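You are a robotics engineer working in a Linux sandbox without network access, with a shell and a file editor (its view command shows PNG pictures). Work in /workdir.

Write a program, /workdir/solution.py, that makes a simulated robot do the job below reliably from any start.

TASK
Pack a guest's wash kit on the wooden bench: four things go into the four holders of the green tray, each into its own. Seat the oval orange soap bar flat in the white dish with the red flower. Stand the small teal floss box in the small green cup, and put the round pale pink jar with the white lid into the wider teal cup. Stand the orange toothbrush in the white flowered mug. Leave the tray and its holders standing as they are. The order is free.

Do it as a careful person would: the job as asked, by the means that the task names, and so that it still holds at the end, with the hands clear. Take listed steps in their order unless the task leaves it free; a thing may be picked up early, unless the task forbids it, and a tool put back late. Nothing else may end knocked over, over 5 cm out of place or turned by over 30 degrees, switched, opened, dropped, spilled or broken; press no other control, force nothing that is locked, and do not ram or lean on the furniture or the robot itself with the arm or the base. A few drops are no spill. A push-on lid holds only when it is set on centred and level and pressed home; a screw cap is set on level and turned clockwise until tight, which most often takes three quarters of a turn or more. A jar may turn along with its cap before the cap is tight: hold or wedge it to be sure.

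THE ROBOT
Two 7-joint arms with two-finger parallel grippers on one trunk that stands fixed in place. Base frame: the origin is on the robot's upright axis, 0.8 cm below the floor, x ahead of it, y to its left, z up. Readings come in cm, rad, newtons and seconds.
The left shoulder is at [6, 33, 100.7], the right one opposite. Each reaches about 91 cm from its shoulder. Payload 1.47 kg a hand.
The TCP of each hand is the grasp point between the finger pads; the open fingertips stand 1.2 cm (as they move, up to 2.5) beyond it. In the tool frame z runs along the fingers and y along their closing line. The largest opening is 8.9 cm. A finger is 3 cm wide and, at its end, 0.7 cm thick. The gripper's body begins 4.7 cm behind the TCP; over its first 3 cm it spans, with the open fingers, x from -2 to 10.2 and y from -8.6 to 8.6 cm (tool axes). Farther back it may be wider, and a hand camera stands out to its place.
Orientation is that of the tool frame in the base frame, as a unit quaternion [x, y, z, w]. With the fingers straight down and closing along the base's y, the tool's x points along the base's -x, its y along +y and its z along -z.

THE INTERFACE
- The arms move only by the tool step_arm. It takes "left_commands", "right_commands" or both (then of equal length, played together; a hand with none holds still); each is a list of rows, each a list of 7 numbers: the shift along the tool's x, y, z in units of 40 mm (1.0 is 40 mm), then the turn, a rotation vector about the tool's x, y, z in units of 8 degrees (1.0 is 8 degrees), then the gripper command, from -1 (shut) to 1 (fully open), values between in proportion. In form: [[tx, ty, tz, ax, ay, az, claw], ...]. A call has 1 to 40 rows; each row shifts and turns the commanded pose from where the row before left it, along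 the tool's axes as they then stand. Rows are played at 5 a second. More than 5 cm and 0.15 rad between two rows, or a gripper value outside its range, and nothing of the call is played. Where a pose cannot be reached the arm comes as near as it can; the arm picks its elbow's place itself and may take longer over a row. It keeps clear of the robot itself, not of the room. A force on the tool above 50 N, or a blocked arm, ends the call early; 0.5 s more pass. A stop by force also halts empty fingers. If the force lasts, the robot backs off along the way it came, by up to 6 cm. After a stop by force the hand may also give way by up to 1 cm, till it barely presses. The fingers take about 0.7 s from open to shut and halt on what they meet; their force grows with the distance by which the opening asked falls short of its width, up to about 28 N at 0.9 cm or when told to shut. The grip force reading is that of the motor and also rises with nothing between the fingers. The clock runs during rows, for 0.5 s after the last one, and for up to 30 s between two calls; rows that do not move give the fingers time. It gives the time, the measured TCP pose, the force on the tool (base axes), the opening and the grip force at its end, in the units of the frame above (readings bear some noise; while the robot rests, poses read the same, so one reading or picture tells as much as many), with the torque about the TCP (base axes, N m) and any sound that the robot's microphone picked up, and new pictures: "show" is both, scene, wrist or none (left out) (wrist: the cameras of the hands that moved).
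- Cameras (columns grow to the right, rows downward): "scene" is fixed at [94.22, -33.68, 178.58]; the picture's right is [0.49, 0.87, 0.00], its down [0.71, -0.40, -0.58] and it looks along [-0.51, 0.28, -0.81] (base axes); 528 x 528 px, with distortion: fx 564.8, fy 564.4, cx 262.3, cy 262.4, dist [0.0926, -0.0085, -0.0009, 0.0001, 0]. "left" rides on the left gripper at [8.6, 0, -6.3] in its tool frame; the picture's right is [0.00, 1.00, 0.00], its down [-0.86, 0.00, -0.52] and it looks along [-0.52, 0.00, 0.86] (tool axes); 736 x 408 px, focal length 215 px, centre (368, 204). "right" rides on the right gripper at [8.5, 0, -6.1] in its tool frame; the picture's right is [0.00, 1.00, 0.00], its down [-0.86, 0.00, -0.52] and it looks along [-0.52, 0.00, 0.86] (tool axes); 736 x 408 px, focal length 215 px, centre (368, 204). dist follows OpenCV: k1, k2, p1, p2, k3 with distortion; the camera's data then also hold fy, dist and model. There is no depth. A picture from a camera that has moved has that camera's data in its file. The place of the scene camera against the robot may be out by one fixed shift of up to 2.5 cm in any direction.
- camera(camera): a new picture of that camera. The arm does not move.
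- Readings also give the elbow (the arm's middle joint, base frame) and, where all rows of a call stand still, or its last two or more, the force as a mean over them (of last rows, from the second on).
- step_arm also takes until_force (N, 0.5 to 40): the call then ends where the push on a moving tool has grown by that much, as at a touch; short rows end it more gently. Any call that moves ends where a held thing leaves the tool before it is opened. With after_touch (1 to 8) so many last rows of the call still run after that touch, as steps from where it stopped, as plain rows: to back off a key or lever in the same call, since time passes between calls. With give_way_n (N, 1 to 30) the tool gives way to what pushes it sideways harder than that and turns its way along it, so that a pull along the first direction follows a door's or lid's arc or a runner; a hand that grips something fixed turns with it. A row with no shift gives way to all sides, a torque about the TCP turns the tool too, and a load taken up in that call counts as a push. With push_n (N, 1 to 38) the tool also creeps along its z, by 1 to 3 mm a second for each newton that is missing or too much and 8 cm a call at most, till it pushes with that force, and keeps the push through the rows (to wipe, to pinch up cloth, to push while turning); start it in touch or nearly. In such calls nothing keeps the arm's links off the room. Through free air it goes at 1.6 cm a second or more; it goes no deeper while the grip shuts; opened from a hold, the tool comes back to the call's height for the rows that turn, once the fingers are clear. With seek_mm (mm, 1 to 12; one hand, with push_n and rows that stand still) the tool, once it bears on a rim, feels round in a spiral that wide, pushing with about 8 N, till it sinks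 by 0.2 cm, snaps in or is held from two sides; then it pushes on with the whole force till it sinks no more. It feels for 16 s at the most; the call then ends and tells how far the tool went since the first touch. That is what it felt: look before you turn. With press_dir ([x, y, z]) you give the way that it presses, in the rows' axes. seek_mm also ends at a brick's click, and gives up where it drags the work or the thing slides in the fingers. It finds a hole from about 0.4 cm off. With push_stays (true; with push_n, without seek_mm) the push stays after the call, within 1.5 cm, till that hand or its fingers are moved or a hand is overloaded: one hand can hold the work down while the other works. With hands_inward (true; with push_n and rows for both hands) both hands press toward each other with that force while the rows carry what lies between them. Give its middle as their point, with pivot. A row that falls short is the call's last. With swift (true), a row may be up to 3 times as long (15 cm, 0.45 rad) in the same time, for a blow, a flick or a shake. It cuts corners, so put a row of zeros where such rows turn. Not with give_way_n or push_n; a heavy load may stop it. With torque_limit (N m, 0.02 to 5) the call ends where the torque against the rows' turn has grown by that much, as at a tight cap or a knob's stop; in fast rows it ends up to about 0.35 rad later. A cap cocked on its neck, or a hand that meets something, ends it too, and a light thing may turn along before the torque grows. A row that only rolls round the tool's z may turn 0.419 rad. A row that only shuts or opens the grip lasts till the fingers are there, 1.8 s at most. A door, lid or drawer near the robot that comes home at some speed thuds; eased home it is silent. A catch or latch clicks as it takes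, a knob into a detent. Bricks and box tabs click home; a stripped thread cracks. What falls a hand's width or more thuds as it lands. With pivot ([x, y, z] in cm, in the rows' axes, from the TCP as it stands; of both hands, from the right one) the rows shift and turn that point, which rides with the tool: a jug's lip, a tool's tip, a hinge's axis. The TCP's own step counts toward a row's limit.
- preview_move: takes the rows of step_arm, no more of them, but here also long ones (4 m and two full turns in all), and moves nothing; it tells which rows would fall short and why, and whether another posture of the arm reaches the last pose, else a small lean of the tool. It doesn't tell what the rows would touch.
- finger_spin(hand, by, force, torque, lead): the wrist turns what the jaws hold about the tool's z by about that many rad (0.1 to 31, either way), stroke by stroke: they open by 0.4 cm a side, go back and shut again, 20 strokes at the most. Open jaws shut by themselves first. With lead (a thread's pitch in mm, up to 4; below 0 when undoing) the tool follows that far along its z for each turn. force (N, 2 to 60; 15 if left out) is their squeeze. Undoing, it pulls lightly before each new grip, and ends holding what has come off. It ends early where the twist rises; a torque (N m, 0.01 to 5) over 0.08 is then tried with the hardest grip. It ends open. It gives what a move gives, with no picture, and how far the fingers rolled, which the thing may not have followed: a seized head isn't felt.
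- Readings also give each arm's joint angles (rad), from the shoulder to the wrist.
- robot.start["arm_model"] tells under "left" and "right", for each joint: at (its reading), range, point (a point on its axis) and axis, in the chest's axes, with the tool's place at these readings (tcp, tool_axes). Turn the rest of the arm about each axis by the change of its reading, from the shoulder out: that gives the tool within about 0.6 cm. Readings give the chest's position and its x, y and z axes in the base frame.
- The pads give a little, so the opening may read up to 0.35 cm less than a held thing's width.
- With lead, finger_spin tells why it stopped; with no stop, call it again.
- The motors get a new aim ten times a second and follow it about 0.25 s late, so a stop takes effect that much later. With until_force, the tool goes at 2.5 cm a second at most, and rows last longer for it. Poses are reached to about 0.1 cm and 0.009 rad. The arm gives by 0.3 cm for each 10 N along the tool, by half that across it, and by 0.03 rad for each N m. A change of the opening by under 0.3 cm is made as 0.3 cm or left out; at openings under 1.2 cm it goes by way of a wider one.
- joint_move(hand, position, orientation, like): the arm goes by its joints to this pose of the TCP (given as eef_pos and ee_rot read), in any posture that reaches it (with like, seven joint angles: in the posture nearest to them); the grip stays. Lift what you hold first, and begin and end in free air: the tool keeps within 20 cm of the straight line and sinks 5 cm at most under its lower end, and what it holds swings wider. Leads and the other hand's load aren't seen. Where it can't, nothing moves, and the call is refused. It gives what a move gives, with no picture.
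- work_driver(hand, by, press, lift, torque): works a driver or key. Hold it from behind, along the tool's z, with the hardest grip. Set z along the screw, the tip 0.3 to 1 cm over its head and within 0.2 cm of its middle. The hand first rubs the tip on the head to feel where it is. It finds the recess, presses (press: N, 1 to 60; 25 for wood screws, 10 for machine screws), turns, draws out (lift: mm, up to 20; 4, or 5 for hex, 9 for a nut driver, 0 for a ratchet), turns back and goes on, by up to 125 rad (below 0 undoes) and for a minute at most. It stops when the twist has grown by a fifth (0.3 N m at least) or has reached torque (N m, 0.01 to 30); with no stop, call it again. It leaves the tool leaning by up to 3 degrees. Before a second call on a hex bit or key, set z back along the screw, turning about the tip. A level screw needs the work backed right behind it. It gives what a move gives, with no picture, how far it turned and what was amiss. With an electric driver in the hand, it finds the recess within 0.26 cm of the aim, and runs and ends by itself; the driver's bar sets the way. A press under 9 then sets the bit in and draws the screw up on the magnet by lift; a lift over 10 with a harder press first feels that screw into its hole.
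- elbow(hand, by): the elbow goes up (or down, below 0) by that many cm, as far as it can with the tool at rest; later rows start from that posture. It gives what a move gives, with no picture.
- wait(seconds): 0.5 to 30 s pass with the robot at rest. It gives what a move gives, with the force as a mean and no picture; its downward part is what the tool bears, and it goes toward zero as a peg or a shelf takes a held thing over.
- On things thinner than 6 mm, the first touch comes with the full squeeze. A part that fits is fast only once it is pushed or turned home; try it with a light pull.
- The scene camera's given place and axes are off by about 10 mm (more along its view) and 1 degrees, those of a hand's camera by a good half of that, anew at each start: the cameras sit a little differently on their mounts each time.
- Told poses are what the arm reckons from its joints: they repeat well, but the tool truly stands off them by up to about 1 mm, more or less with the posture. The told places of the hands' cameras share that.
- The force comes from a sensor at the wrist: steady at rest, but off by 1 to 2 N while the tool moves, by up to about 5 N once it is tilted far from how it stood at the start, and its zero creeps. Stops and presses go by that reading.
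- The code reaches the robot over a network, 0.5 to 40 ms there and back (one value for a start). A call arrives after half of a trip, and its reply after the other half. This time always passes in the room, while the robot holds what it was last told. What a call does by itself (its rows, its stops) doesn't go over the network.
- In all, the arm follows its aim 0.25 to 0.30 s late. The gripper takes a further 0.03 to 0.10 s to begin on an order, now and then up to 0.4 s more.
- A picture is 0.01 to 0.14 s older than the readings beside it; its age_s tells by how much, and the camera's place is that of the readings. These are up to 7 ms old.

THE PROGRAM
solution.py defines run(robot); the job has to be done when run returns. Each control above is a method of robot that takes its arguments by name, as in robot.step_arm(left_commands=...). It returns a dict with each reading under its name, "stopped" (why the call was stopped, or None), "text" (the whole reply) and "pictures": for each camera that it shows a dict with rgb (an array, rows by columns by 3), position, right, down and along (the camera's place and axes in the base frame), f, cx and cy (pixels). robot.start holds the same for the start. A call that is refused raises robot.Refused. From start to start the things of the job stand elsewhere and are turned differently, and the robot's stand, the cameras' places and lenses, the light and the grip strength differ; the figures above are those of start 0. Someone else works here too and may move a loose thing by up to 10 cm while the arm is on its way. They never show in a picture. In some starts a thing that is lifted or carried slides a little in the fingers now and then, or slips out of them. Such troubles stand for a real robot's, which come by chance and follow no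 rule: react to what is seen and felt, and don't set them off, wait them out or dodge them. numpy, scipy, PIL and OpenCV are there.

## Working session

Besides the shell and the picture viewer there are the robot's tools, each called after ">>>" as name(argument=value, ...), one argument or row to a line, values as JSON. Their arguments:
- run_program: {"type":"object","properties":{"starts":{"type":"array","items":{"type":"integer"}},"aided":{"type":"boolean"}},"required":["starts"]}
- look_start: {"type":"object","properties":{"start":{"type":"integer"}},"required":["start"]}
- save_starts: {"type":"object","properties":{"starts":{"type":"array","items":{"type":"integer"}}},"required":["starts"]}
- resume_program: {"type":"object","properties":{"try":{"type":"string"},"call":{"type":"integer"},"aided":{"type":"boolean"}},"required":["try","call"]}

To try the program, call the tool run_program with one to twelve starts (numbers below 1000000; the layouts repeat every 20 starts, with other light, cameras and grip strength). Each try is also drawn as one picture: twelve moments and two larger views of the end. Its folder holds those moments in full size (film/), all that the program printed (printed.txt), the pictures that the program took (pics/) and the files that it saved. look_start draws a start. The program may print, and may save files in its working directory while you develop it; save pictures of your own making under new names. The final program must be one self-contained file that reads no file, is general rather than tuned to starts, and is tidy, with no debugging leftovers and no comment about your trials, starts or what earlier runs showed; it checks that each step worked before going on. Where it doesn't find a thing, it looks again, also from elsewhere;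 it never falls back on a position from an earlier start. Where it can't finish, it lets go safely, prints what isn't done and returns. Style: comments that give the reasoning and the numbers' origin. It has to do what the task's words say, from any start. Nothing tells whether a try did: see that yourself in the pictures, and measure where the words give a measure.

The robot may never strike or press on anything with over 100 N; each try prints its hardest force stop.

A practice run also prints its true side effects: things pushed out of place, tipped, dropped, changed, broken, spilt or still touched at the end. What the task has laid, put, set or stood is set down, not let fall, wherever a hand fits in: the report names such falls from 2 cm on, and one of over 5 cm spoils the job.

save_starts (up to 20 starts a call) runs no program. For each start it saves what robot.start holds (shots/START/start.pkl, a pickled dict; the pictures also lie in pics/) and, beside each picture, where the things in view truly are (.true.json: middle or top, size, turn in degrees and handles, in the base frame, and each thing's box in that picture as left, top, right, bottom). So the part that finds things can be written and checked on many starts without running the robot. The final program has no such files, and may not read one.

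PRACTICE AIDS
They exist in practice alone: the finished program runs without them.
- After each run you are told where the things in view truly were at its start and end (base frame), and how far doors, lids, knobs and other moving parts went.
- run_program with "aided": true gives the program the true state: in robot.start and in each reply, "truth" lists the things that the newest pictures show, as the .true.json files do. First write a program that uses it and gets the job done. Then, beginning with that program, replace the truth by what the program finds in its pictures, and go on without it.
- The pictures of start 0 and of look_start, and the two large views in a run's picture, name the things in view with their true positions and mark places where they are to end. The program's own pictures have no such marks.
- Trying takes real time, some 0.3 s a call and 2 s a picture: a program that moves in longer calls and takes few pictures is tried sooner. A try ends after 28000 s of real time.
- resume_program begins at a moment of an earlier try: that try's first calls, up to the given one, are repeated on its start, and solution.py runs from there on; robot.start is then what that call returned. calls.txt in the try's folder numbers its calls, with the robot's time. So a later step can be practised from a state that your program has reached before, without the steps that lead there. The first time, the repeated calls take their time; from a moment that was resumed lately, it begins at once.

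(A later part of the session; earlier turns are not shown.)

```bash
cd /workdir && sed -n 1,420p src/f_task.py
```

```text
# ---------------------------------------------------------------- the job

FOUND = 0.62        # share of an outline that must be confirmed; look-alikes reach about half
SURE = 0.8          # with less, the thing is looked at from more sides
EASY = 8.0          # a plan in the open costs 2 to 6
ATTEMPTS = 8        # at one thing, in one round
ROUNDS = 3


class Packer:
    def __init__(self, robot):
        self.robot = robot
        self.arms = [Arm(robot, "left"), Arm(robot, "right")]
        self.sites = {}         # holder: its pose on the bench
        self.places = {}        # thing: where it was last known to be
        self.packed = set()
        self.failures = []      # tool poses at which a step did not work out
        self.views, self.sightings = [], []     # what the clutter is worked out from
        self.clutter = self.bare = np.zeros((0, 3))

    @property
    def level(self):
        return self.sites[TRAY][2, 3]

    # ------------------------------------------------------------ getting about

    def fixed_points(self, but=None):
        clouds = [apply(site, holder.wall()) for holder, site in self.sites.items()]
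        for shape, place in self.places.items():
            if shape is not but:
                clouds.append(apply(place, shape.filling))
                if shape is BRUSH and self.holder_at(place[:3, 3]) is MUG:      # it may roll round the rim
                    clouds += [apply(self.sites[MUG], ring(r, r, z)) for r, z in ((4.5, 14), (7, 18), (5, 19), (2, 19))]
        return np.vstack(clouds)

    def obstacles(self, arm):
        return Obstacles(np.vstack([self.fixed_points(arm.load and arm.load[0]), self.clutter]), self.level)

    def travel(self, arm, goal):
        arm.move(self.obstacles(arm).route(arm, goal), 10 if arm.load else 20)

    def park(self, arm):
        """Put a hand well above the bench on its own side, out of the other's way, with the tray in view."""
        spot = self.sites[TRAY][:3, 3] + (-14, 38 * arm.sign, 24)
        rest = arm.within_reach(pose(spot) @ turn("x", -35 * arm.sign) @ pointing_down(0, 35))
        if distance(arm.tool, rest) > 4:
            self.travel(arm, rest)

    def partner(self, arm):
        return self.arms[arm is self.arms[0]]

    def arms_by_distance(self, point):
        return sorted(self.arms, key=lambda arm: np.linalg.norm(point - arm.shoulder))

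    def look(self, arm, target, height, yaw=0, tilt=15):
        """A view of target from at least that height; higher if the hand lacks room there."""
        for more in range(0, 16, 2):
            tool = arm.vantage(target, height + more, yaw, tilt)
            if self.obstacles(arm).room(arm, tool) > 2.5:
                break
        self.park(self.partner(arm))
        self.travel(arm, tool)
        return arm.view()

    # ------------------------------------------------------------ surveying

    def spot_tray(self):
        """The tray's rough place: from where the hands are, else looking farther ahead."""
        for tilt in (0, 20, 45):
            for arm in self.arms if tilt else ():       # at their first height the hands are known to be free
                height = self.robot.start[arm.side + "_eef_pos"][2]
                ahead = pose((40, 22 * arm.sign, height)) @ pointing_down(0, tilt)
                arm.move([arm.within_reach(raised(arm.tool, height - arm.tool[2, 3])), ahead])
            scene = View(self.robot.camera(camera="scene")["pictures"]["scene"])
            tray = find_tray([scene] + [arm.view() for arm in self.arms])
            if tray is not None:
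                return tray
        raise Setback("the tray is nowhere to be seen")

    def survey(self, height):
        """Calibrate the hand cameras from that height, and find the bench's top and what is on it."""
        for arm in self.arms:
            arm.mount[:] = 0
        tray = self.sites[TRAY] = self.spot_tray()
        self.views, levels, overviews = [], [], []
        for arm in self.arms:
            # The wood beside the tray is seen with the hand turned and tilted in several
            # ways, which tells the camera's shift and turn apart from the bench's height.
            beside = tray[:3, 3] + (2, 27 * arm.sign, 0)
            views = [self.look(arm, beside + (x, y * arm.sign, 0), height, yaw * arm.sign, tilt)
                     for x, y, yaw, tilt in ((0, 22, 0, 20), (0, 6, -70, 15), (8, 0, 0, 45), (3, 10, 0, 0),
                                             (0, -6, 70, 15), (-2, -24, 0, 20))]
            balance_colours(views)
            levels.append(calibrate(views, beside))
            self.views += views
            overviews.append(views[-1])
        if np.ptp(levels) > 0.7:
            raise Setback("the two cameras disagree on the bench's height")
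        self.sites[TRAY] = raised(tray, np.mean(levels) - tray[2, 3])
        self.measure_holders(overviews, afresh=True)
        if not set(HOLDER_OF.values()) <= set(self.sites):
            raise Setback("not all holders can be made out")
        for shape in HOLDER_OF:
            score, place = self.search(shape, self.views, tray[:3, 3] + (8, 0, 0), (30, 70))
            if score > FOUND / 2:
                self.note(shape, place)
        self.map_clutter()

    def fit_tray(self, views):
        rough = likely_places(TRAY_BLOT, views, self.sites[TRAY][:3, 3], self.level, (30, 30), 1, 1.0)[0][1]
        return fit(TRAY_SHAPE, rough, views, {}, ON_A_TOP, (20, 20, 12, 12, 8, 5, 5))

    def measure_holders(self, views, afresh=False):
        """Take over the sites that the views show clearly, unless they differ only by noise."""
        def offer(holder, place, clear):
            place = raised(place, self.level - place[2, 3])
            if clear and (afresh or distance(place, self.sites[holder]) > 0.35):
                self.sites[holder] = place

        tray = self.fit_tray(views)
        offer(TRAY, tray, agreement(TRAY_SHAPE, tray, views, {}) > 0.55)
        middle, walls = self.sites[TRAY][:3, 3], {TRAY: self.sites[TRAY]}
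        rough = likely_places(DISH_SHAPE, views, middle, self.level + TRAY.floor, (12, 14), 1)[0][1]
        dish = fit(DISH_SHAPE, rough, views, walls, ON_A_TOP)
        offer(DISH, dish, agreement(DISH_SHAPE, dish, views, walls) > 0.5)
        for cup in CUPS:        # a rim scores 0.5 or more, anything else about 0.1
            site, score = find_rim(cup, views, middle, 10)
            offer(cup, site, score > 0.28)

    def note(self, shape, place):
        self.places[shape] = place
        self.sightings.append(apply(place, shape.points))

    def map_clutter(self):
        self.clutter, self.bare = find_clutter(self.views, self.sites[TRAY], self.sightings)

    # ------------------------------------------------------------ finding the things

    def holder_at(self, point):
        for holder in (*CUPS, DISH, TRAY):
            if holder.surrounds(apply(inverse(self.sites[holder]), point)):
                return holder
        return BARE_SPOT

    def could_be_at(self, shape, place):
        """Whether the shape would be above the bench, and no holder's wall run through its core."""
        walls = np.vstack([apply(inverse(place) @ site, holder.wall()) for holder, site in self.sites.items()])
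        core = np.maximum(shape.box[:, 1] - 0.4, 0.01)
        return (np.linalg.norm(walls / core, axis=1).min() > 1
                and apply(place, shape.points)[:, 2].min() > self.level - 0.7)

    def search(self, shape, views, middle, span):
        """The shape's best place near middle, and the share of its outline that confirms it."""
        def rated(rough, freedoms, doubt):
            place = fit(shape, rough, views, self.sites, freedoms)
            score = agreement(shape, place, views, self.sites, 80) * self.could_be_at(shape, place)
            if self.holder_at(place[:3, 3]) is not BARE_SPOT:       # glints and mirrored green spoil a sixth of it
                score *= 1.2
            return score - doubt, score, place

        def rated_at_rest(axes, point):
            # Some ways of lying look much alike from above; the usual one has the benefit of doubt.
            rough = shape.resting(axes, *point[:2], self.level + self.holder_at(point).floor)
            return rated(rough, ON_A_TOP, 0.05 * (axes[2, 2] < 0.5))

        found = [rated_at_rest(rough, rough[:3, 3]) for _, rough in likely_places(shape, views, middle, self.level, span)]
        _, score, place = best_of(found)
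        if score < SURE:        # after a fall it may lie any way round, or be propped against something
            if shape is BRUSH:
                slanted = propped_brushes(views, middle, self.level)
                turns = [place @ turn("x", roll) for roll in (90, 180, 270)]
            else:
                slanted = [place]
                turns = [turn("z", yaw) @ rest for yaw in range(0, 180, 30) for rest in shape.rests]
            found += [rated(rough, ANY_WAY, 0.15) for rough in slanted]
            found += [rated_at_rest(axes, place[:3, 3]) for axes in turns]
        return best_of(found)[1:]

    def inspect(self, shape, point):
        """Look closely round a point of the bench, from two sides or more. Gives the shape's place or None."""
        views = []
        for bearing in (90, 0, 60):
            point = np.array([*point[:2], self.level])
            arm = self.arms_by_distance(point)[0]
            aside = apply(turn("z", heading(point - arm.shoulder) + bearing * arm.sign), (8, 0, 0))
            views = views[-2:] + [self.look(arm, point + way * aside, 24) for way in (1, -1)]
            self.views = self.views[:12] + self.views[12:][-8:] + views[-2:]
            score, place = self.search(shape, views, point, (24, 30))
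            plain = np.linalg.norm(place[:2, 3] - point[:2]) < 8 and np.abs(place[2, :3]).max() > 0.9999
            if score < FOUND * 0.7 or (plain and score > SURE):
                break
            point = place[:3, 3]
        if score < FOUND:
            return None
        if shape is FLOSS and abs(place[2, 2]) < 0.7:       # its seam shows only from close by
            views = [self.look(arm, place[:3, 3], 12, yaw, 10) for yaw in (-40, 40)]
        elif shape is not JAR:
            return place
        return max(place, place @ turn("x", 180), key=lambda each: top_shows(shape, each, views))

    def locate(self, shape):
        """Find a thing: where it was last known to be, else anywhere along the bench."""
        spots = [self.places[shape][:3, 3]] if shape in self.places else []
        sweep = apply(self.sites[TRAY], corners((0, 18), (-50, -25, 0, 25, 50), [0]))
        spots += sorted(sweep, key=lambda spot: np.linalg.norm(spot - spots[0]) if spots else 0)
        for spot in spots:
            place = self.inspect(shape, spot)
            if place is not None:
                self.note(shape, place)
                return place
        raise DeadEnd("it is nowhere to be seen")

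    def is_seated(self, shape):
        """Look into the shape's holder, if it can be there. The holders are measured again on the way."""
        point = self.sites[HOLDER_OF[shape]][:3, 3]
        if shape in self.places and np.linalg.norm(self.places[shape][:2, 3] - point[:2]) > 10:
            return False
        # A second look is taken from higher up and, to see past a glint, from farther apart.
        for height, apart in ((36, 14), (40, 20)) if shape is BRUSH else ((27, 5), (32, 9)):
            arm = self.arms_by_distance(point)[0]
            aside = unit(np.cross(UP, point - arm.shoulder)) * apart * arm.sign
            views = [self.look(arm, point + way * aside, height, 0, 22) for way in ((-1, 0, 1) if shape is BRUSH else (-1, 1))]
            self.measure_holders(views)
            score, place = find_seated(shape, views, self.sites)
            if score > FOUND:
                self.note(shape, place)
                return True
        return False

    # ------------------------------------------------------------ choosing a way

    def planner(self, shape):
        return Planner(shape, Obstacles(self.fixed_points(shape), self.level), Obstacles(self.clutter, self.level),
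                       self.failures)

    def bare_spots(self, shape, arm, near):
        """Two roomy spots of the bench within the arm's easy reach, not far from a point."""
        spots = self.bare[::5]
        room = cKDTree(np.vstack([self.fixed_points(shape), self.clutter])[:, :2]).query(spots[:, :2])[0]
        # Far enough from the bench's edge, nearly all of the 154 square cm within 7 cm is bare.
        inland = cKDTree(self.bare).query_ball_point(spots, 7, return_length=True) / 154
        reach = np.linalg.norm((spots - arm.shoulder)[:, :2], axis=1)
        cost = (np.linalg.norm(spots - near, axis=1) / 4 + 3 * (13 - room).clip(0) + 60 * (0.9 - inland).clip(0)
                + (np.abs(reach - 52) - 8).clip(0) + (-spots[:, 1] * arm.sign).clip(0))
        for _ in range(2):
            spot = spots[cost.argmin()]
            yield pose(spot)
            cost[np.linalg.norm(spots - spot, axis=1) < 8] = np.inf

    def plans(self, shape, place, detour):
        """Yield ways to move a thing, the easiest first: into its holder or, at the
        further cost of a detour, to a bare spot where it can be gripped anew."""
        planner, home = self.planner(shape), HOLDER_OF[shape]
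        direct = best_few(planner.plans(self.arms, place, packing_grips(shape), home, self.sites[home]), 16)
        yield from (plan for plan in direct if plan.cost < EASY)
        others = [plan for plan in direct if plan.cost >= EASY]
        fallen = shape is not BRUSH and max(each[2, 2] for each in likenesses(shape, place)) < 0.9
        grips = fetching_grips(shape) + (righting_grips(shape) if fallen else [])
        for arm in self.arms:
            for spot in self.bare_spots(shape, arm, place[:3, 3]):
                plans = planner.plans([arm], place, grips, BARE_SPOT, spot, (0, 17, -17, 32, -32))
                others += [plan._replace(cost=plan.cost + detour) for plan in best_few(plans, 10)]
        yield from best_few(others, 30)

    # ------------------------------------------------------------ moving a thing

    def transfer(self, shape, place, detour):
        """Move a thing by the easiest plan that the arm can follow. Gives where to."""
        self.map_clutter()
        for plan in self.plans(shape, place, detour):
            self.park(self.partner(plan.arm))
            if plan.arm.can_pass(plan.pick.way + plan.ending.way):
                self.pick_up(plan.arm, shape, place, plan.grip, plan.pick)
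                self.carry(plan.arm, plan.ending)
                self.set_down(plan.arm, plan.ending)
                return plan.ending.holder
        raise DeadEnd("no grip reaches it")

    def confirm(self, arm, shape, place, tool, leeway):
        """Check from where the hand is that the thing is still in its place. Gives its small offset."""
        views = [arm.view()]
        seen = fit(shape, place, views, self.sites, SHIFTING)
        # In the hand's shadow, or with a glint, as little as a third of the outline may show.
        if agreement(shape, seen, views, self.sites) < 0.25 or distance(seen, place) > leeway:
            self.failures.append(tool)
            raise Setback("it is no longer where it was seen")
        return seen @ inverse(place)

    def pick_up(self, arm, shape, place, grip, pick):
        arm.set_opening(pick.opening)
        self.travel(arm, pick.way[0])
        offset = self.confirm(arm, shape, place, pick.way[1], 0.7)
        hover, tool, _ = (offset @ each for each in pick.way)
        arm.move([hover])
        if arm.feel(tool @ pose(-UP), 2.5, 3.0) or arm.feel(tool, 1.0):
            blocked = distance(arm.tool, tool) > 0.4
            arm.move([arm.tool @ pose(-UP * 0.1)])
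            if blocked:
                self.failures.append(tool)
                raise Setback("the fingers met something on their way down")
        self.confirm(arm, shape, offset @ place, tool, 1.0)

        arm.set_opening(0)
        # The pads give by up to 0.35 cm.
        if not -0.5 < arm.opening - grip.width < 0.45:
            self.failures.append(tool)
            raise Setback("the fingers did not close on it as planned")
        arm.load = shape, inverse(arm.tool) @ offset @ pick.source
        arm.move([raised(arm.tool, LIFT)], 6)

    def carry(self, arm, ending):
        """Stay low up to the tray's side and come in from there, so that the load
        never hangs over another holder, nor high up by the bench's edge."""
        entry, tray, obstacles = ending.way[0], self.sites[TRAY], self.obstacles(arm)
        here, there = apply(inverse(tray), [arm.tool[:3, 3], entry[:3, 3]])
        gates = []
        if ending.holder is not BARE_SPOT and abs(here[1]) > TRAY.half_axes[1]:
            gates = [pose(tray[:3, 1] * (np.sign(here[1]) * (TRAY.half_axes[1] + 8) - there[1])) @ entry]
        if gates and ending.holder is MUG:      # the brush travels lying, and is stood up only there
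            now, then = (heading((tool @ arm.load[1])[:3, 0]) for tool in (arm.tool, entry))
            gates.insert(0, pose(gates[0][:3, 3], (turn("z", then - now) @ arm.tool)[:3, :3]))
        for gate in gates:
            gate = arm.within_reach(raised(gate, LIFT - obstacles.altitude(arm, gate)))
            if obstacles.room(arm, gate) > 1.2 and arm.strain(gate) < np.inf:
                self.travel(arm, gate)
        self.travel(arm, entry)

    def load_has_slid(self, arm, views):
        """Measure how the load sits. Between flat pads it can only slide and turn in their plane."""
        shape, held = arm.load
        model, believed, axes = STEM if shape is BRUSH else shape, arm.tool @ held, arm.tool[:3, [0, 2, 1]]
        fitted = fit(model, believed, views, {}, np.vstack([axes * (1, 1, 0), axes * (0, 0, 1)]))
        if not fits_better(model, fitted, believed, views):
            return False
        arm.load = shape, inverse(arm.tool) @ fitted
        return True

    def ending_as_held(self, arm, holder, site):
        """The way to set the load down as it now sits in the fingers, with the least turn of the hand."""
        shape, held = arm.load
        endings = self.planner(shape).endings(arm, Grip(0, inverse(held), arm.opening), holder, site)
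        turned = (each._replace(cost=each.cost + 3 * np.abs(each.way[0] - arm.tool)[:3, :3].max()) for each in endings)
        return next((ending for ending in best_few(turned, 6) if arm.can_pass(ending.way)), None)

    def lower(self, arm, ending):
        """Lower the load till it is borne, and let go. Gives False, back above, if that is not where it should be."""
        entry, low = ending.way
        down = unit(low[:3, 3] - entry[:3, 3])
        self.travel(arm, entry)
        touched = arm.feel(pose(-1.2 * down) @ low, 2.5, 3.0) or arm.feel(pose(0.9 * down) @ low, 0.7, 1.5)
        if not touched or distance(arm.tool, low) > 1.4:
            self.failures.append(low)
            arm.move([entry], 6)
            return False
        self.let_go(arm, ending.holder)
        return True

    def came_along(self, cup, view, shift):
        """Whether the cup's rim shows more clearly shifted with the hand than at its site."""
        stayed, lifted = (find_rim(cup, [view], self.sites[cup][:3, 3] + way, 0.6)[1] for way in (0, shift))
        return lifted > stayed + 0.1

    def let_go(self, arm, holder):
        """Open the fingers and draw them back, but first see that they are free."""
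        shape, held = arm.load
        # In the green cup the fingers have 0.6 cm to spare; opened farther, they wedge and lift it.
        opening = arm.opening + {GREEN_CUP: 0.33, DISH: 0.6}.get(holder, SPARE)
        for _ in range(3):
            low, self.places[shape] = arm.tool, arm.tool @ held
            arm.set_opening(opening)
            arm.move([low @ pose(-UP * 1.2)], 3)
            if holder is not GREEN_CUP or not self.came_along(holder, arm.view(), (arm.tool - low)[:3, 3]):
                break
            # Shutting frees the fingers, and higher up the cup is wider.
            arm.feel(low, 1.0)
            arm.set_opening(0)
            arm.move([raised(low, 0.4)], 3)
        else:
            arm.set_opening(opening)
        clear = backed_off(arm.tool, self.level + max(holder.rim + 2, HOVER))
        arm.move([arm.within_reach(clear @ pose(-UP * 3 * (holder is MUG)))], 6)

    def set_down(self, arm, ending):
        for again in (False, True):
            views = [arm.view(), self.partner(arm).view()]
            tray, believed = self.fit_tray(views[1:]), raised(self.sites[TRAY], TRAY.rim / 2)
            if distance(tray, believed) > 1.5 and fits_better(TRAY_SHAPE, tray, believed, views[1:]):
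                raise Setback("the tray has been moved")
            if self.load_has_slid(arm, views) or again:
                ending = self.ending_as_held(arm, ending.holder, ending.site)
            if ending is None:
                raise Setback("it has turned too far in the fingers")
            if self.lower(arm, ending):
                return
        raise Setback("it did not come to rest where it should")

    def put_back(self, arm):
        """Set the load down on the bench: as it belongs if that can be done, else as it hangs."""
        shape, held = arm.load
        spots = list(self.bare_spots(shape, arm, arm.tool[:3, 3]))
        for spot in spots:
            ending = self.ending_as_held(arm, BARE_SPOT, spot)
            if ending and self.lower(arm, ending):
                return
        above = pose([*spots[0][:2, 3], arm.tool[2, 3] + LIFT - self.obstacles(arm).altitude(arm, arm.tool)], arm.tool[:3, :3])
        self.travel(arm, arm.within_reach(above))
        arm.feel(raised(arm.tool, -2 * LIFT), 1.5)
        self.places[shape] = arm.tool @ held
        arm.set_opening(arm.opening + SPARE)

    def free_hand(self, arm):
        """Get a hand empty and clear of what is round it."""
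        if arm.slipped:     # the search for the thing starts under the hand
            shape, held = arm.load
            self.places[shape] = shape.resting(np.eye(4), *(arm.tool @ held)[:2, 3], self.level)
        elif arm.load:
            self.put_back(arm)
            self.measure_holders([self.look(arm, self.sites[TRAY][:3, 3] + (0, y, 0), 32) for y in (-6, 6)])
```

```bash
cd /workdir && sed -n 420,480p src/f_task.py; cat src/b_shapes.py
```

```text
            self.measure_holders([self.look(arm, self.sites[TRAY][:3, 3] + (0, y, 0), 32) for y in (-6, 6)])
        if arm.claw == -1:
            arm.set_opening(arm.opening + 1)
        if self.obstacles(arm).room(arm, arm.tool) < 1.5:
            height = HOVER if self.holder_at(arm.tool[:3, 3]) is BARE_SPOT else MUG.rim + 2
            arm.move([arm.within_reach(backed_off(arm.tool, self.level + height))], 6)

    def recover(self):
        """Free both hands after a setback. That may meet with setbacks of its own."""
        for arm in self.arms:
            for _ in range(3):
                with reporting(f"The {arm.side} hand"):
                    self.free_hand(arm)
                    break

    def pack(self, shape):
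        """See to it that a thing is in its holder. Gives whether anything had to be handled."""
        self.packed.discard(shape)
        handled, detour = False, 3
        for attempt in range(ATTEMPTS + 1):
            try:
                if self.is_seated(shape):
                    self.packed.add(shape)
                if shape in self.packed or attempt == ATTEMPTS:
                    break
                holder = self.transfer(shape, self.locate(shape), detour)
                # One detour is not followed by another while there is any direct way.
                handled, detour = True, 100 if holder is BARE_SPOT else 3
            except Setback as trouble:
                print(f"The {shape.name}: {trouble}.")
                if isinstance(trouble, DeadEnd):
                    break
                handled, detour = True, 3
                self.recover()
        return handled

    def pack_all(self):
        for height in (30, 26, 34):
            with reporting("The survey"):
                self.survey(height)
                break
        else:
            return
        # Handling one thing may upset another, so the job ends with a round that only looks.
        for _ in range(ROUNDS):
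            if not any([self.pack(shape) for shape in HOLDER_OF]):
                break
        for arm in self.arms:
            with reporting(f"The {arm.side} hand"):
                self.park(arm)


def run(robot):
    packer = Packer(robot)
    packer.pack_all()
    for shape, holder in HOLDER_OF.items():
        if shape in packer.packed:
            print(f"Done: the {shape.name} is in the {holder.name}.")
        else:
            print(f"NOT done: the {shape.name} was not seen seated in the {holder.name}.")


# ---------------------------------------------------------------- the hand

FULL_OPENING = 8.9
CAMERA = np.array([8.6, 0.0, -6.3])      # in the tool frame, near enough for aiming


def fingertip_reach(opening):
    """How far the fingertips stand beyond the TCP: 1.2 when open, 2.5 at most.

    The fingers swing on 5.5 cm links, which hang straight at an opening of 1.8.
    """
    return np.sqrt(5.5 ** 2 - ((opening - 1.8) / 2) ** 2) - 3.0


def hand_boxes(opening):
    """The hand's +y half as boxes (x, y and z spans) in the tool frame.

    The figures are the robot's stated ones, filled in from rectified pictures.
    """
    half, tip = opening / 2, fingertip_reach(opening)
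    return np.array([
        [(-1.5, 1.5), (half, half + 0.75), (tip - 4, tip)],               # finger
        [(-1.0, 1.0), (half, half + 1.35), (tip - 4, tip - 0.9)],         # its rib
        [(-1.6, 1.6), (half - 0.3, half + 2.2), (tip - 5.2, tip - 4)],    # knuckle
        [(-1.6, 1.6), (half - 3.0, half + 4.2), (-8, tip - 5.2)],         # links
        [(-2.3, 2.3), (-5.3, 5.3), (-8, -4.7)],                           # palm
        [(-5.5, 3.8), (-6.0, 6.0), (-16, -8)],                            # motor
        [(6.5, 10.3), (-1.4, 1.4), (-9, -4.7)],                           # camera
        [(3.0, 9.0), (-0.7, 0.7), (-13, -7)],                             # its stalk
        [(-4.0, 4.0), (-4.0, 4.0), (-29, -16)],                           # wrist
    ])


# ---------------------------------------------------------------- the wash kit
# Sizes are those of the things themselves. Heights count from the bench.

class Holder:
    def __init__(self, name, colour, half_axes, rim, floor):
        self.name, self.colour, self.half_axes = name, colour, half_axes
        self.rim, self.floor = rim, floor

    def outline(self, height, grow=0.0, count=48):
        a, b = self.half_axes
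        return ring(a + grow, b + grow, height, 24 if self is TRAY else 2, count)

    def surrounds(self, local, grow=0.0):
        """Whether points in the holder's frame lie within its rim, seen from above."""
        scaled = local[..., :2] / (np.array(self.half_axes) + grow)
        return np.linalg.norm(scaled, np.inf if self is TRAY else 2, axis=-1) < 1

    def wall(self):
        """Points on its wall, closer round it than a finger is thick."""
        count = int(8 * sum(self.half_axes))
        return np.vstack([self.outline(height, 0, count) for height in np.arange(self.rim, 1, -1.5)])


TRAY = Holder("green tray", "green", (9.9, 12.9), 6.0, 0.4)
DISH = Holder("flowered dish", "pale", (7.0, 4.6), 2.7, 1.0)
GREEN_CUP = Holder("green cup", "green", (3.05, 3.05), 6.45, 0.9)
TEAL_CUP = Holder("teal cup", "teal", (3.45, 3.45), 7.45, 0.9)
MUG = Holder("flowered mug", "pale", (3.3, 3.3), 10.95, 1.0)
BARE_SPOT = Holder("bench", "wood", (0, 0), 0.0, 0.0)       # where a thing is set down to be gripped anew
CUPS = (GREEN_CUP, TEAL_CUP, MUG)


class Shape:
    """Convex parts, each a point cloud with a colour, about the shape's middle."""

    def __init__(self, name, parts, rests=(np.eye(4),)):
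        self.name, self.parts = name, parts
        self.rests = rests                # the ways it can lie on a level top
        self.points = np.vstack([points for points, _ in parts])
        self.box = np.column_stack([self.points.min(0), self.points.max(0)])
        self.filling = corners(*[np.linspace(low, high, int(high - low) + 2) for low, high in self.box])

    def resting(self, axes, x, y, level):
        """The pose with these axes whose lowest point is at level."""
        return pose((x, y, level - (self.points @ axes[2, :3]).min()), axes[:3, :3])


def stacked(power, *layers):
    return np.vstack([ring(a, b, z, power) for a, b, z in layers])


def rounded_box(half_sizes, radius):
    ball = unit(corners(*[(-1, -0.4, 0, 0.4, 1)] * 3))
    inner = corners(*[(radius - half, half - radius) for half in half_sizes])
    return np.vstack([corner + radius * ball[(ball * corner >= 0).all(1)] for corner in inner])


def rod(*stations):
    """A piece of the toothbrush's stem, from (x, radius) pairs."""
    return np.vstack([ring(r, r, x, count=12)[:, [2, 0, 1]] for x, r in stations])


SOAP = Shape("soap bar",
             [(stacked(2.6, (2.35, 1.25, -1.5), (3.2, 1.98, -0.2), (3.2, 1.98, 0.2), (2.35, 1.25, 1.5)), "orange")],
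             [np.eye(4), turn("x", 90)])
FLOSS = Shape("floss box", [(rounded_box((2.1, 0.9, 2.4), 0.6), "teal")],
              [np.eye(4), turn("x", 90), turn("y", 90)])
JAR = Shape("jar", [(stacked(2, (2.3, 2.3, -2.05), (2.5, 2.5, -1.7), (2.6, 2.6, 0.65), (2.6, 2.6, 2.05)), "pale")],
            [np.eye(4), turn("y", 90), turn("y", 180)])
# x runs from the butt to the head. The stem's white middle is left out.
BRUSH = Shape("toothbrush",
              [(rod((-9.45, 0.35), (-8.5, 0.5), (-3.8, 0.58)), "orange"),
               (rod((1.25, 0.48), (6.4, 0.3)), "orange"),
               (np.vstack([corners((6.4, 9.4), (-0.58, 0.58), (-0.3, 0.1)), corners((6.6, 9.1), (-0.45, 0.45), [1.05])]), "pale")])
STEM = Shape("stem", BRUSH.parts[:2])       # looks the same however the brush is rolled
TRAY_SHAPE = Shape("tray", [(np.vstack([TRAY.outline(-3, -0.3), TRAY.outline(3)]), "green")])
TRAY_BLOT = Shape("tray with all that is in it", [(TRAY_SHAPE.points, "within green")])
DISH_SHAPE = Shape("dish", [(stacked(2, (5.0, 3.0, -1.1), (7.05, 4.6, 1.1)), "pale")])

HOLDER_OF = {JAR: TEAL_CUP, SOAP: DISH, FLOSS: GREEN_CUP, BRUSH: MUG}
```

```bash
cd /workdir && cat src/c_vision.py
```

```text
# ---------------------------------------------------------------- pictures

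# Colours are told by log(R/G) and log(G/B), which shade leaves alone. These are
# the bench's in neutral light; each camera's cast is taken out against them.
WOOD = np.array([0.19, 0.28])


def ramp(values, none, full):
    return np.clip((values - none) / (full - none), 0, 1)


def filled_in(match):
    """The convex hulls of the patches that match a colour."""
    patches = cv2.medianBlur(np.uint8(match > 0.5), 5)
    for outline in cv2.findContours(patches, cv2.RETR_EXTERNAL, cv2.CHAIN_APPROX_SIMPLE)[0]:
        cv2.fillConvexPoly(patches, cv2.convexHull(outline), 1)
    return patches


# How well a pixel matches a colour, from 0 to 1. The ramps lie between the
# clusters of wood, orange (0.45, 0.65), green (-0.5, 0.5), teal (-0.7, 0.05),
# yellow (0.3, 1) and white or pink (0 to 0.3, 0.05). v is the log brightness.
COLOURS = {
    "orange": lambda a, b, v: ramp(a + b, 0.58, 0.85) * ramp(a - 0.33 * b, 0, 0.08) * ramp(b, 0.1, 0.25),
    "green": lambda a, b, v: ramp(a, 0.02, -0.25) * ramp(b, 0.12, 0.25),
    "within green": lambda a, b, v: filled_in(COLOURS["green"](a, b, v)),
    "teal": lambda a, b, v: ramp(a, 0.05, -0.3) * ramp(b, 0.32, 0.22) * ramp(b, -0.22, -0.1),
    "pink": lambda a, b, v: ramp(a - b, 0.12, 0.35),
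    "pale": lambda a, b, v: ramp(b, 0.25, 0.13) * ramp(a, -0.35, -0.18) * ramp(v, 3.4, 3.9),
    "wood": lambda a, b, v: (ramp(np.abs(a - 0.68 * b), 0.08, 0.04) * ramp(a + b, 0.26, 0.36)
                             * ramp(a + b, 0.8, 0.68) * ramp(v, 3.2, 3.5)),
}


def sample(image, pixels):
    """Bilinear values at an array of (column, row) pairs; 0 outside the image."""
    flat = pixels.reshape(-1, 2).astype(np.float32)
    table = np.resize(flat, (len(flat) // 1000 + 1, 1000, 2))
    values = cv2.remap(image, table, None, cv2.INTER_LINEAR)
    return values.reshape(-1, *image.shape[2:])[:len(flat)].reshape(*pixels.shape[:-1], *image.shape[2:])


class View:
    """A picture and its camera. mount (the camera's offset from its told pose)
    and cast are arrays shared with that camera's other views."""

    def __init__(self, picture, mount=np.zeros(6), cast=np.zeros(2), tool=None, opening=None):
        axes = np.column_stack([picture[key] for key in ("right", "down", "along")])
        self.told = pose(picture["position"], Rotation.from_matrix(axes).as_matrix())
        self.mount, self.cast, self.tool = mount, cast, tool
        self.focal = picture["f"]
        self.centre = np.array([picture["cx"], picture["cy"]]) - 0.5
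        self.radial = picture["dist"][0] if "dist" in picture else 0.0
        self.rgb = cv2.GaussianBlur(np.asarray(picture["rgb"], np.uint8), (0, 0), 0.7)
        self.maps = {}
        self.open = np.full(self.rgb.shape[:2], 255, np.uint8)     # 0 on the hand itself
        if tool is not None:
            for box, side in itertools.product(hand_boxes(opening)[:5], (1, -1)):
                self.paint(self.open, apply(tool, corners(*box) * (1, side, 1)), 0)
            self.open = cv2.erode(self.open, np.ones((5, 5)))

    @property
    def frame(self):
        return self.told @ twist(self.mount)

    def project(self, points):
        local = apply(inverse(self.frame), points)
        flat = local[..., :2] / np.maximum(local[..., 2:], 0.1)
        if self.radial:
            flat = flat * (1 + self.radial * (flat ** 2).sum(-1, keepdims=True))
        return np.clip(self.centre + self.focal * flat, -1e4, 1e4)

    def on_level(self, pixels, level):
        frame = self.frame
        rays = np.column_stack([(pixels - self.centre) / self.focal, np.ones(len(pixels))]) @ frame[:3, :3].T
        return frame[:3, 3] + rays * (level - frame[2, 3]) / rays[:, 2:]

    def paint(self, image, points, value):
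        cv2.fillConvexPoly(image, cv2.convexHull(np.int32(np.round(self.project(points)))), value)

    def shows(self, pixels):
        return sample(self.open, pixels) > 250

    def chroma(self):
        red, green, blue = cv2.split(np.log(self.rgb.astype(np.float32) + 4))
        return red - green, green - blue, np.maximum(red, green)

    def match(self, colour, pixels):
        key = (colour, *self.cast)
        if key not in self.maps:
            a, b, v = self.chroma()
            self.maps[key] = np.uint8(255 * COLOURS[colour](a - self.cast[0], b - self.cast[1], v))
        return sample(self.maps[key], pixels) / 255


def balance_colours(views):
    """Find a camera's cast from the commonest brownish colour, which is the bench's."""
    found = []
    for view in views:
        a, b, v = view.chroma()
        brown = (np.abs(a - WOOD[0]) < 0.15) & (np.abs(b - WOOD[1]) < 0.16) & (v > 4)
        found.append(np.column_stack([a[brown], b[brown]]))
    views[0].cast[:] = np.median(np.vstack(found), axis=0) - WOOD


def grain_map(view, grid):
    """The wood grain as seen from straight above, and where there is wood."""
    pixels = view.project(grid)
    sharp = np.linalg.norm(grid - view.frame[:3, 3], axis=-1) < 50
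    wood = np.uint8((view.match("wood", pixels) > 0.3) & view.shows(pixels) & sharp)
    wood = np.float32(cv2.erode(cv2.medianBlur(wood, 5), np.ones((5, 5))))
    grain = sample(view.chroma()[2], pixels)
    grain -= cv2.GaussianBlur(grain * wood, (0, 0), 4) / (cv2.GaussianBlur(wood, (0, 0), 4) + 1e-6)
    return cv2.GaussianBlur(np.clip(grain * wood, -0.08, 0.08), (0, 0), 1), wood


def grain_matches(first, second, search, half=24):
    """Yield cell, shift and weight matrix of each patch found in both grain maps.

    The weights follow the match's sharpness, which is low along the grain.
    """
    wide = half + search
    shared = cv2.blur(first[1] * second[1], (2 * half + 1,) * 2) > 0.7
    for row, column in wide + half * np.argwhere(shared[wide:-wide:half, wide:-wide:half]):
        scores = cv2.matchTemplate(second[0][row - wide:row + wide + 1, column - wide:column + wide + 1],
                                   first[0][row - half:row + half + 1, column - half:column + half + 1],
                                   cv2.TM_CCOEFF_NORMED)
        i, j = np.unravel_index(scores.argmax(), scores.shape)
        if scores[i, j] < 0.55 or not (0 < i < 2 * search and 0 < j < 2 * search):
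            continue
        s = scores[i - 1:i + 2, j - 1:j + 2]
        slope = np.array([s[2, 1] - s[0, 1], s[1, 2] - s[1, 0]]) / 2
        mixed = (s[0, 0] + s[2, 2] - s[0, 2] - s[2, 0]) / 4
        bend = -np.array([[s[2, 1] + s[0, 1] - 2 * s[1, 1], mixed], [mixed, s[1, 2] + s[1, 0] - 2 * s[1, 1]]])
        if np.linalg.eigvalsh(bend)[0] > 0.002:
            shift = np.array([i, j]) - search + np.linalg.solve(bend, slope)
            yield (row, column), shift, np.linalg.cholesky(bend / np.trace(bend))


def calibrate(views, middle):
    """Set one camera's mount so that its views of the grain agree; give the bench's height.

    middle is a rough point on the bench. The first round allows for 4 cm of error.
    """
    mount, level = views[0].mount, middle[2]
    for cell, search, noise in ((0.2, 20, 0.4), (0.125, 8, 0.1), (0.125, 4, 0.05)):
        grid = lattice(middle[0] + np.arange(-25, 35, cell), middle[1] + np.arange(-45, 45, cell), [level])[:, :, 0]
        maps = [(view, grain_map(view, grid)) for view in views]
        pairs = []
        for (one, first), (other, second) in itertools.combinations(maps, 2):
            found = [(grid[at], grid[at] + (*shift * cell, 0), weight)
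                     for at, shift, weight in grain_matches(first, second, search)]
            if found:
                here, there, weights = map(np.array, zip(*found))
                pairs.append((one, one.project(here), other, other.project(there), weights / noise))
        if sum(len(pair[1]) for pair in pairs) < 30:
            raise Setback("too little of the bench is in view to calibrate a camera")

        def misfit(values):
            mount[:] = values[:6]
            gaps = [np.einsum("ni,nij->nj", (one.on_level(a, values[6]) - other.on_level(b, values[6]))[:, :2], w)
                    for one, a, other, b, w in pairs]
            # The stated spread of the mounts, 0.7 cm and 0.7 degrees, is a weak prior.
            return np.concatenate([np.vstack(gaps).ravel(), values[:3] / 0.7, values[3:6] / 0.012])

        best = least_squares(misfit, [*mount, level], loss="soft_l1" if search > 10 else "cauchy",
                             x_scale=[1, 1, 1, 0.03, 0.03, 0.03, 1])
        mount[:], level = best.x[:6], best.x[6]
    if np.median(np.abs(best.fun)) * noise > 0.1:
        raise Setback("a camera's views of the bench do not agree")
    return level


# ---------------------------------------------------------------- finding things

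# The freedoms of a fit: columns of (shift, rotation vector) in the base frame.
ANY_WAY = np.eye(6)
ON_A_TOP = ANY_WAY[:, [0, 1, 5]]
SHIFTING = ANY_WAY[:, [0, 1]]
UPRIGHT = ANY_WAY[:, [0, 1, 2, 5]]


def hidden(points, eye, walls):
    """Which points a wall of the tray or of a cup hides from the eye."""
    result = np.zeros(len(points), bool)
    for holder, place in walls.items():
        local, top = apply(inverse(place), points), apply(inverse(place), eye)
        share = np.clip((holder.rim - local[:, 2]) / np.maximum(top[2] - local[:, 2], 1e-6), 0, 1)
        ray = local + np.linspace(0, 1, 8)[:, None, None] * share[:, None] * (top - local)
        inside = holder.surrounds(ray)
        result |= inside.any(0) & ~inside.all(0)
    return result


def outline_steps(shape, place, view, walls, window):
    """Look across the shape's outline, as the view would show it, for its colour's edge.

    Gives, for each visible point of the outline, the strides to that edge, how
    clear the edge is (0 to 1), and how a twist of the shape moves the point.
    A stride is a pixel, but no less than 0.1 cm, for the shapes are no truer than that.
    """
    frame, offsets, result = view.frame, np.arange(-window - 3, window + 4), []
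    for points, colour in shape.parts:
        world = apply(place, points)
        flat = view.project(world)
        order = cv2.convexHull(np.float32(flat), returnPoints=False).ravel()
        order = np.append(order, order[0])
        sides = np.diff(flat[order], axis=0)
        run = np.append(0, np.cumsum(np.linalg.norm(sides, axis=1)))
        at = np.interp((np.arange(64) + 0.5) / 64 * run[-1], run, np.arange(len(run)))
        side = np.minimum(at.astype(int), len(sides) - 1)
        edge = world[order[side]] + (at - side)[:, None] * (world[order[side + 1]] - world[order[side]])
        normal = unit(sides[side, ::-1] * (1, -1))
        local = apply(inverse(frame), edge)
        depth = np.maximum(local[:, 2:], 1)
        stride = np.maximum(0.1 * view.focal / depth, 1)
        line = view.project(edge)[:, None] + offsets[:, None] * (stride * normal)[:, None]
        seen = view.shows(line)
        keep = seen[:, window:window + 7].all(1) & ~hidden(edge, frame[:3, 3], walls)

        # A step is the colour of three pixels inside less that of three outside.
        steps = ndimage.correlate1d(view.match(colour, line), np.array([1, 1, 1, 0, -1, -1, -1]) / 3)
        steps = (steps * ndimage.minimum_filter1d(seen, 7))[:, 3:-3].clip(0)
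        ways = offsets[3:-3]
        best = (steps * (1 - 0.4 * np.abs(ways) / window)).argmax(1)
        clarity = steps[np.arange(len(best)), best]
        # Where a blurred colour gives out depends on what lies behind. The sharpest change near it does not.
        colours = np.float32(sample(view.rgb, line))
        change = np.linalg.norm(colours[:, 4:-2] - colours[:, 2:-4], axis=2)
        change = change * np.sqrt(steps) * (np.abs(ways - ways[best, None]) <= 3)
        peak = (change - 0.7 * change.max(1, keepdims=True)).clip(0)
        gap = peak @ ways / (peak.sum(1) + 1e-9)

        pull = np.hstack([normal, -(normal * local[:, :2]).sum(1, keepdims=True) / depth])
        pull = view.focal / depth / stride * pull @ frame[:3, :3].T
        result.append(np.column_stack([gap, clarity, pull, np.cross(edge - place[:3, 3], pull)])[keep])
    return np.vstack(result)


def agreement(shape, place, views, walls, least=24):
    """The share of the visible outline, or of so many points at least, that lies on an edge of the right colour."""
    steps = np.vstack([outline_steps(shape, place, view, walls, 4) for view in views])
    return (ramp(steps[:, 1], 0.1, 0.4) * ramp(np.abs(steps[:, 0]), 3.5, 1.5)).sum() / max(len(steps), least)


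def fit(shape, place, views, walls, freedoms, windows=(12, 12, 8, 8, 5, 5, 3, 3)):
    """Move a shape within its freedoms till its outline matches the views."""
    for window in windows:
        steps = np.vstack([outline_steps(shape, place, view, walls, window) for view in views])
        gap, trust, pull = steps[:, 0], ramp(steps[:, 1], 0.1, 0.7), steps[:, 2:] @ freedoms
        change = np.zeros(freedoms.shape[1])
        for _ in range(4):      # reweighting discounts edges that belong to something else
            weighted = pull.T * trust / (1 + ((gap - pull @ change) / (0.3 * window)) ** 2)
            change = np.linalg.solve(weighted @ pull + 30 * np.eye(len(change)), weighted @ gap)
        motion = twist(freedoms @ change)
        place = pose(place[:3, 3] + motion[:3, 3], motion[:3, :3] @ place[:3, :3])
    return place


def fits_better(shape, new, old, views):
    """Whether the views clearly favour a new pose over the old one."""
    return agreement(shape, new, views, {}) > max(agreement(shape, old, views, {}) + 0.12, 0.5)


def colour_map(views, colour, grid):
    """The mean match of a colour at points in space, over the views that show them."""
    total, count = 0, 0
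    for view in views:
        pixels = view.project(grid)
        seen = view.shows(pixels)
        total, count = total + view.match(colour, pixels) * seen, count + seen
    return np.float32(total / np.maximum(count, 1.5))


def likely_places(shape, views, middle, level, span, count=3, cell=0.4):
    """Rough (score, pose) pairs: where the shape's footprint has its colours and a band round it has not."""
    size = int(np.linalg.norm(shape.points, axis=1).max() / cell) + 8
    found = []
    for rest in shape.rests:
        grid = lattice(middle[0] + np.arange(-span[0], span[0], cell), middle[1] + np.arange(-span[1], span[1], cell),
                       [shape.resting(rest, 0, 0, level)[2, 3]])[:, :, 0]
        maps = {colour: colour_map(views, colour, grid) for colour in {colour for _, colour in shape.parts}}
        turns = [turn("z", yaw) @ rest for yaw in (range(0, 360, 5) if shape is BRUSH else range(-90, 90, 15))]
        scores = np.ones((len(turns), *grid.shape[:2]), np.float32)
        for score, axes in zip(scores, turns):
            for points, colour in shape.parts:
                foot = np.zeros((2 * size + 1,) * 2, np.float32)
                cells = np.int32(np.round(apply(axes, points)[:, 1::-1] / cell)) + size
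                cv2.fillConvexPoly(foot, cv2.convexHull(cells), 1)
                band = cv2.dilate(foot, np.ones((11, 11))) - cv2.dilate(foot, np.ones((3, 3)))
                score *= cv2.filter2D(maps[colour], -1, foot / foot.sum() - band / band.sum()).clip(0.03)
        best = scores.max(0)
        for _ in range(count):
            i, j = np.unravel_index(best.argmax(), best.shape)
            found.append((best[i, j], shape.resting(turns[scores[:, i, j].argmax()], *grid[i, j, :2], level)))
            best[np.linalg.norm(grid - grid[i, j], axis=-1) < 4] = 0
    return sorted(found, key=lambda pair: -pair[0])


def propped_brushes(views, middle, level):
    """Rough poses of the brush at any slant, from pairs of points in space that look orange in most views."""
    ways = np.arange(-20, 20, 0.4)
    space = corners(middle[0] + ways, middle[1] + ways, level + np.arange(0.5, 15, 0.6))
    space = space[colour_map(views, "orange", space) > 0.55]
    space = space[np.unique(np.round(space / 0.7), axis=0, return_index=True)[1]][:2000]
    # Its orange pieces have their middles at x = -6.6 and 3.8.
    handles, necks = space[np.argwhere(np.abs(distance_matrix(space, space) - 10.4) < 0.3).T]
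    if not len(handles):
        return []
    along = unit(necks - handles)
    middles, scores = handles + 6.6 * along, 1
    for points, colour in BRUSH.parts:
        lines = middles[:, None] + along[:, None] * np.linspace(points[:, 0].min(), points[:, 0].max(), 10)[:, None]
        scores = scores * np.mean([streak(view, lines, colour) for view in views], axis=0).clip(0.05)
    return [lying_along(middles[scores.argmax()], along[scores.argmax()]) @ turn("x", roll) for roll in (0, 90, 180, 270)]


def top_shows(shape, place, views):
    """How well the views agree that a jar, or a fallen floss box, has its top at the end that place says."""
    if shape is JAR:        # pink at the foot and not at the lid, on whatever of them faces up
        ends = np.vstack([ring(2.1, 2.1, -1.8), ring(2.1, 2.1, 1.8)])
        points = apply(place, ends)
        upper = points[:, 2] > points[:, 2].max() - 0.5
        return np.abs(colour_map(views, "pink", points) - (ends[:, 2] > 0))[upper].mean()
    # The seam of its lid crosses the long edges about 1.3 cm from the middle, as a thin line.
    edges = apply(place, lattice((-2.0, 2.0), (-0.8, 0.8), np.arange(0.85, 1.8, 0.05)))
    colours = np.log(4 + np.float32([sample(view.rgb, view.project(edges)) for view in views]))
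    steps = np.linalg.norm(colours[..., 4:, :] - colours[..., :-4, :], axis=-1)
    return np.minimum(steps[..., 4:], steps[..., :-4]).max(-1).mean()


def find_rim(cup, views, middle, span):
    """The place of a cup near middle (on the bench), and how clearly its rim shows.

    Lit from above, a rim is a thin bright ring, also where green stands on green.
    """
    brightness = [view.chroma()[2] for view in views]
    for cell, width in ((0.2, 0.4), (0.04, 0.3)):
        ways = np.arange(-span, span + cell / 2, cell)
        centres = middle + corners(ways, ways, [0])
        total, count = 0, 0
        for view, image in zip(views, brightness):
            inner, rim, outer = (view.project(centres[:, None] + cup.outline(cup.rim, grow, 32))
                                 for grow in (-width, 0, width))
            seen = view.shows(inner) & view.shows(outer)
            ridge = sum(np.tanh(4 * (sample(image, rim) - sample(image, beside))) for beside in (inner, outer)) / 2
            if cell > 0.1:      # colour picks the cup, but would pull the fine search toward its body
                ridge *= view.match(cup.colour, rim)
            total, count = total + (ridge * seen).sum(1), count + seen.sum(1)
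        scores = total / np.maximum(count, 16 * len(views))
        middle, span = centres[scores.argmax()], 0.28
    return pose(middle), scores.max()


def streak(view, points, colour):
    """How well rows of points follow a line of that colour which is under 2 cm wide."""
    aside = unit(np.cross(points[..., -1:, :] - points[..., :1, :], points - view.frame[:3, 3]))
    on, left, right = (view.match(colour, view.project(points + way * aside)) for way in (0, 1, -1))
    return ((on - np.minimum(left, right)) * view.shows(view.project(points))).mean(-1)


def find_seated(shape, views, sites):
    """How well the views confirm that the shape stands on its holder's floor, and its pose there."""
    holder = HOLDER_OF[shape]
    if shape is BRUSH:
        # It spans the mug from floor to rim, which makes it lean by about 25 degrees. Only neck
        # and head are well lit, and from one of the views the head may hide the neck.
        places = [sites[MUG] @ turn("z", yaw) @ pose((-2.2, 0, MUG.floor)) @ turn("y", lean - 90) @ pose((9.45, 0, 0))
                  for yaw in range(0, 360, 3) for lean in range(21, 29)]
        necks, heads = (np.array([apply(place, corners(np.linspace(*span, 10), [0], [0])) for place in places])
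                        for span in ((2.2, 5.5), (7, 9)))
        scores = np.sort([streak(view, necks, "orange") for view in views], axis=0)[-2:].mean(0)
        scores *= colour_map(views, "pale", heads).mean(1)
        return scores.max(), places[scores.argmax()]
    guesses = [sites[holder] @ shape.resting(turn("z", yaw), 0, 0, holder.floor) for yaw in range(0, 180, 30)]
    fits = [fit(shape, guess, views, sites, UPRIGHT) for guess in guesses]
    score, place = best_of([(agreement(shape, place, views, sites), place) for place in fits])
    offset = place[:3, 3] - guesses[0][:3, 3]
    return score * (abs(offset[2]) < 1.0 and np.linalg.norm(offset) < 2.5), place


def find_tray(views):
    """The tray's place on the bench, at whatever height within the arms' reach, or None."""
    guesses = [likely_places(TRAY_BLOT, views, (60, 0), level, (50, 70), 1, 1.0)[0] for level in range(70, 104, 3)]
    place = fit(TRAY_BLOT, best_of(guesses)[1], views, {}, UPRIGHT, (25, 25, 20, 20, 15, 15))
    # The hands will trust this height, so two cameras must confirm it. Uncalibrated, they
    # disagree by some cm. A tray that is a quarter turn out would still score over a half.
    witnesses = 0
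    for view in views:
        seen = fit(TRAY_BLOT, place, [view], {}, UPRIGHT)
        witnesses += distance(seen, place) < 5 and agreement(TRAY_SHAPE, seen, [view], {}) > 0.7
    return raised(place, -TRAY.rim / 2) if witnesses >= 2 else None


def find_clutter(views, tray, known):
    """Points that fill whatever else stands on the bench, and points of bare bench.

    A point counts as filled if hardly any view sees the bench or the tray through it.
    known holds the point clouds of things that are accounted for; their pixels say nothing.
    """
    grid = lattice(np.arange(-30, 45), np.arange(-80, 80), np.arange(0.5, 14))
    space = apply(tray, grid)
    ground = space[:, :, 0] - UP * 0.5
    bare = colour_map(views, "wood", ground) > 0.6
    boards = cv2.morphologyEx(np.uint8(bare), cv2.MORPH_OPEN, np.ones((5, 5)))
    _, patches, sizes, _ = cv2.connectedComponentsWithStats(boards)
    boards *= sizes[patches, cv2.CC_STAT_AREA] > 400       # smaller patches are glints on the floor
    cv2.fillConvexPoly(boards, cv2.convexHull(cv2.findNonZero(boards)), 1)
    front = grid[boards > 0, 0, 0].min()
    inland = (cv2.erode(boards, np.ones((5, 5))) > 0) & ~TRAY.surrounds(grid[:, :, 0], 1.5)

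    def filled(points):
        clear, count = 0, 0
        for view in views:
            usable, on_tray = view.open.copy(), np.zeros_like(view.open)
            for cloud in known:
                view.paint(usable, cloud, 0)
            view.paint(on_tray, apply(tray, np.vstack([TRAY.outline(0), TRAY.outline(TRAY.rim)])), 1)
            pixels, eye = view.project(points), view.frame[:3, 3]
            beyond = eye + (points - eye) * (tray[2, 3] - eye[2]) / (points[:, 2:] - eye[2])
            seen = ((sample(cv2.erode(usable, np.ones((7, 7))), pixels) > 250) & ~hidden(points, eye, {TRAY: tray})
                    & (apply(inverse(tray), beyond)[:, 0] > front + 1))
            clear, count = clear + seen * np.maximum(view.match("wood", pixels), sample(on_tray, pixels)), count + seen
        return (count >= 3) & (clear < np.minimum(0.25 * count, 1.5))

    # What stands on a bench leans out little beyond its foot; a jug's handle by 4.5 cm.
    foot = np.zeros(inland.shape, bool)
    foot[inland] = filled(space[inland, 0])
    near = ndimage.distance_transform_edt(~foot)[..., None] <= np.minimum(grid[..., 2] / 2, 4.5)
    solid = near & inland[..., None]
    solid[solid] = filled(space[solid])
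    return space[ndimage.binary_propagation(solid & (grid[..., 2] < 1), np.ones((3, 3, 3)), solid)], ground[bare]
```

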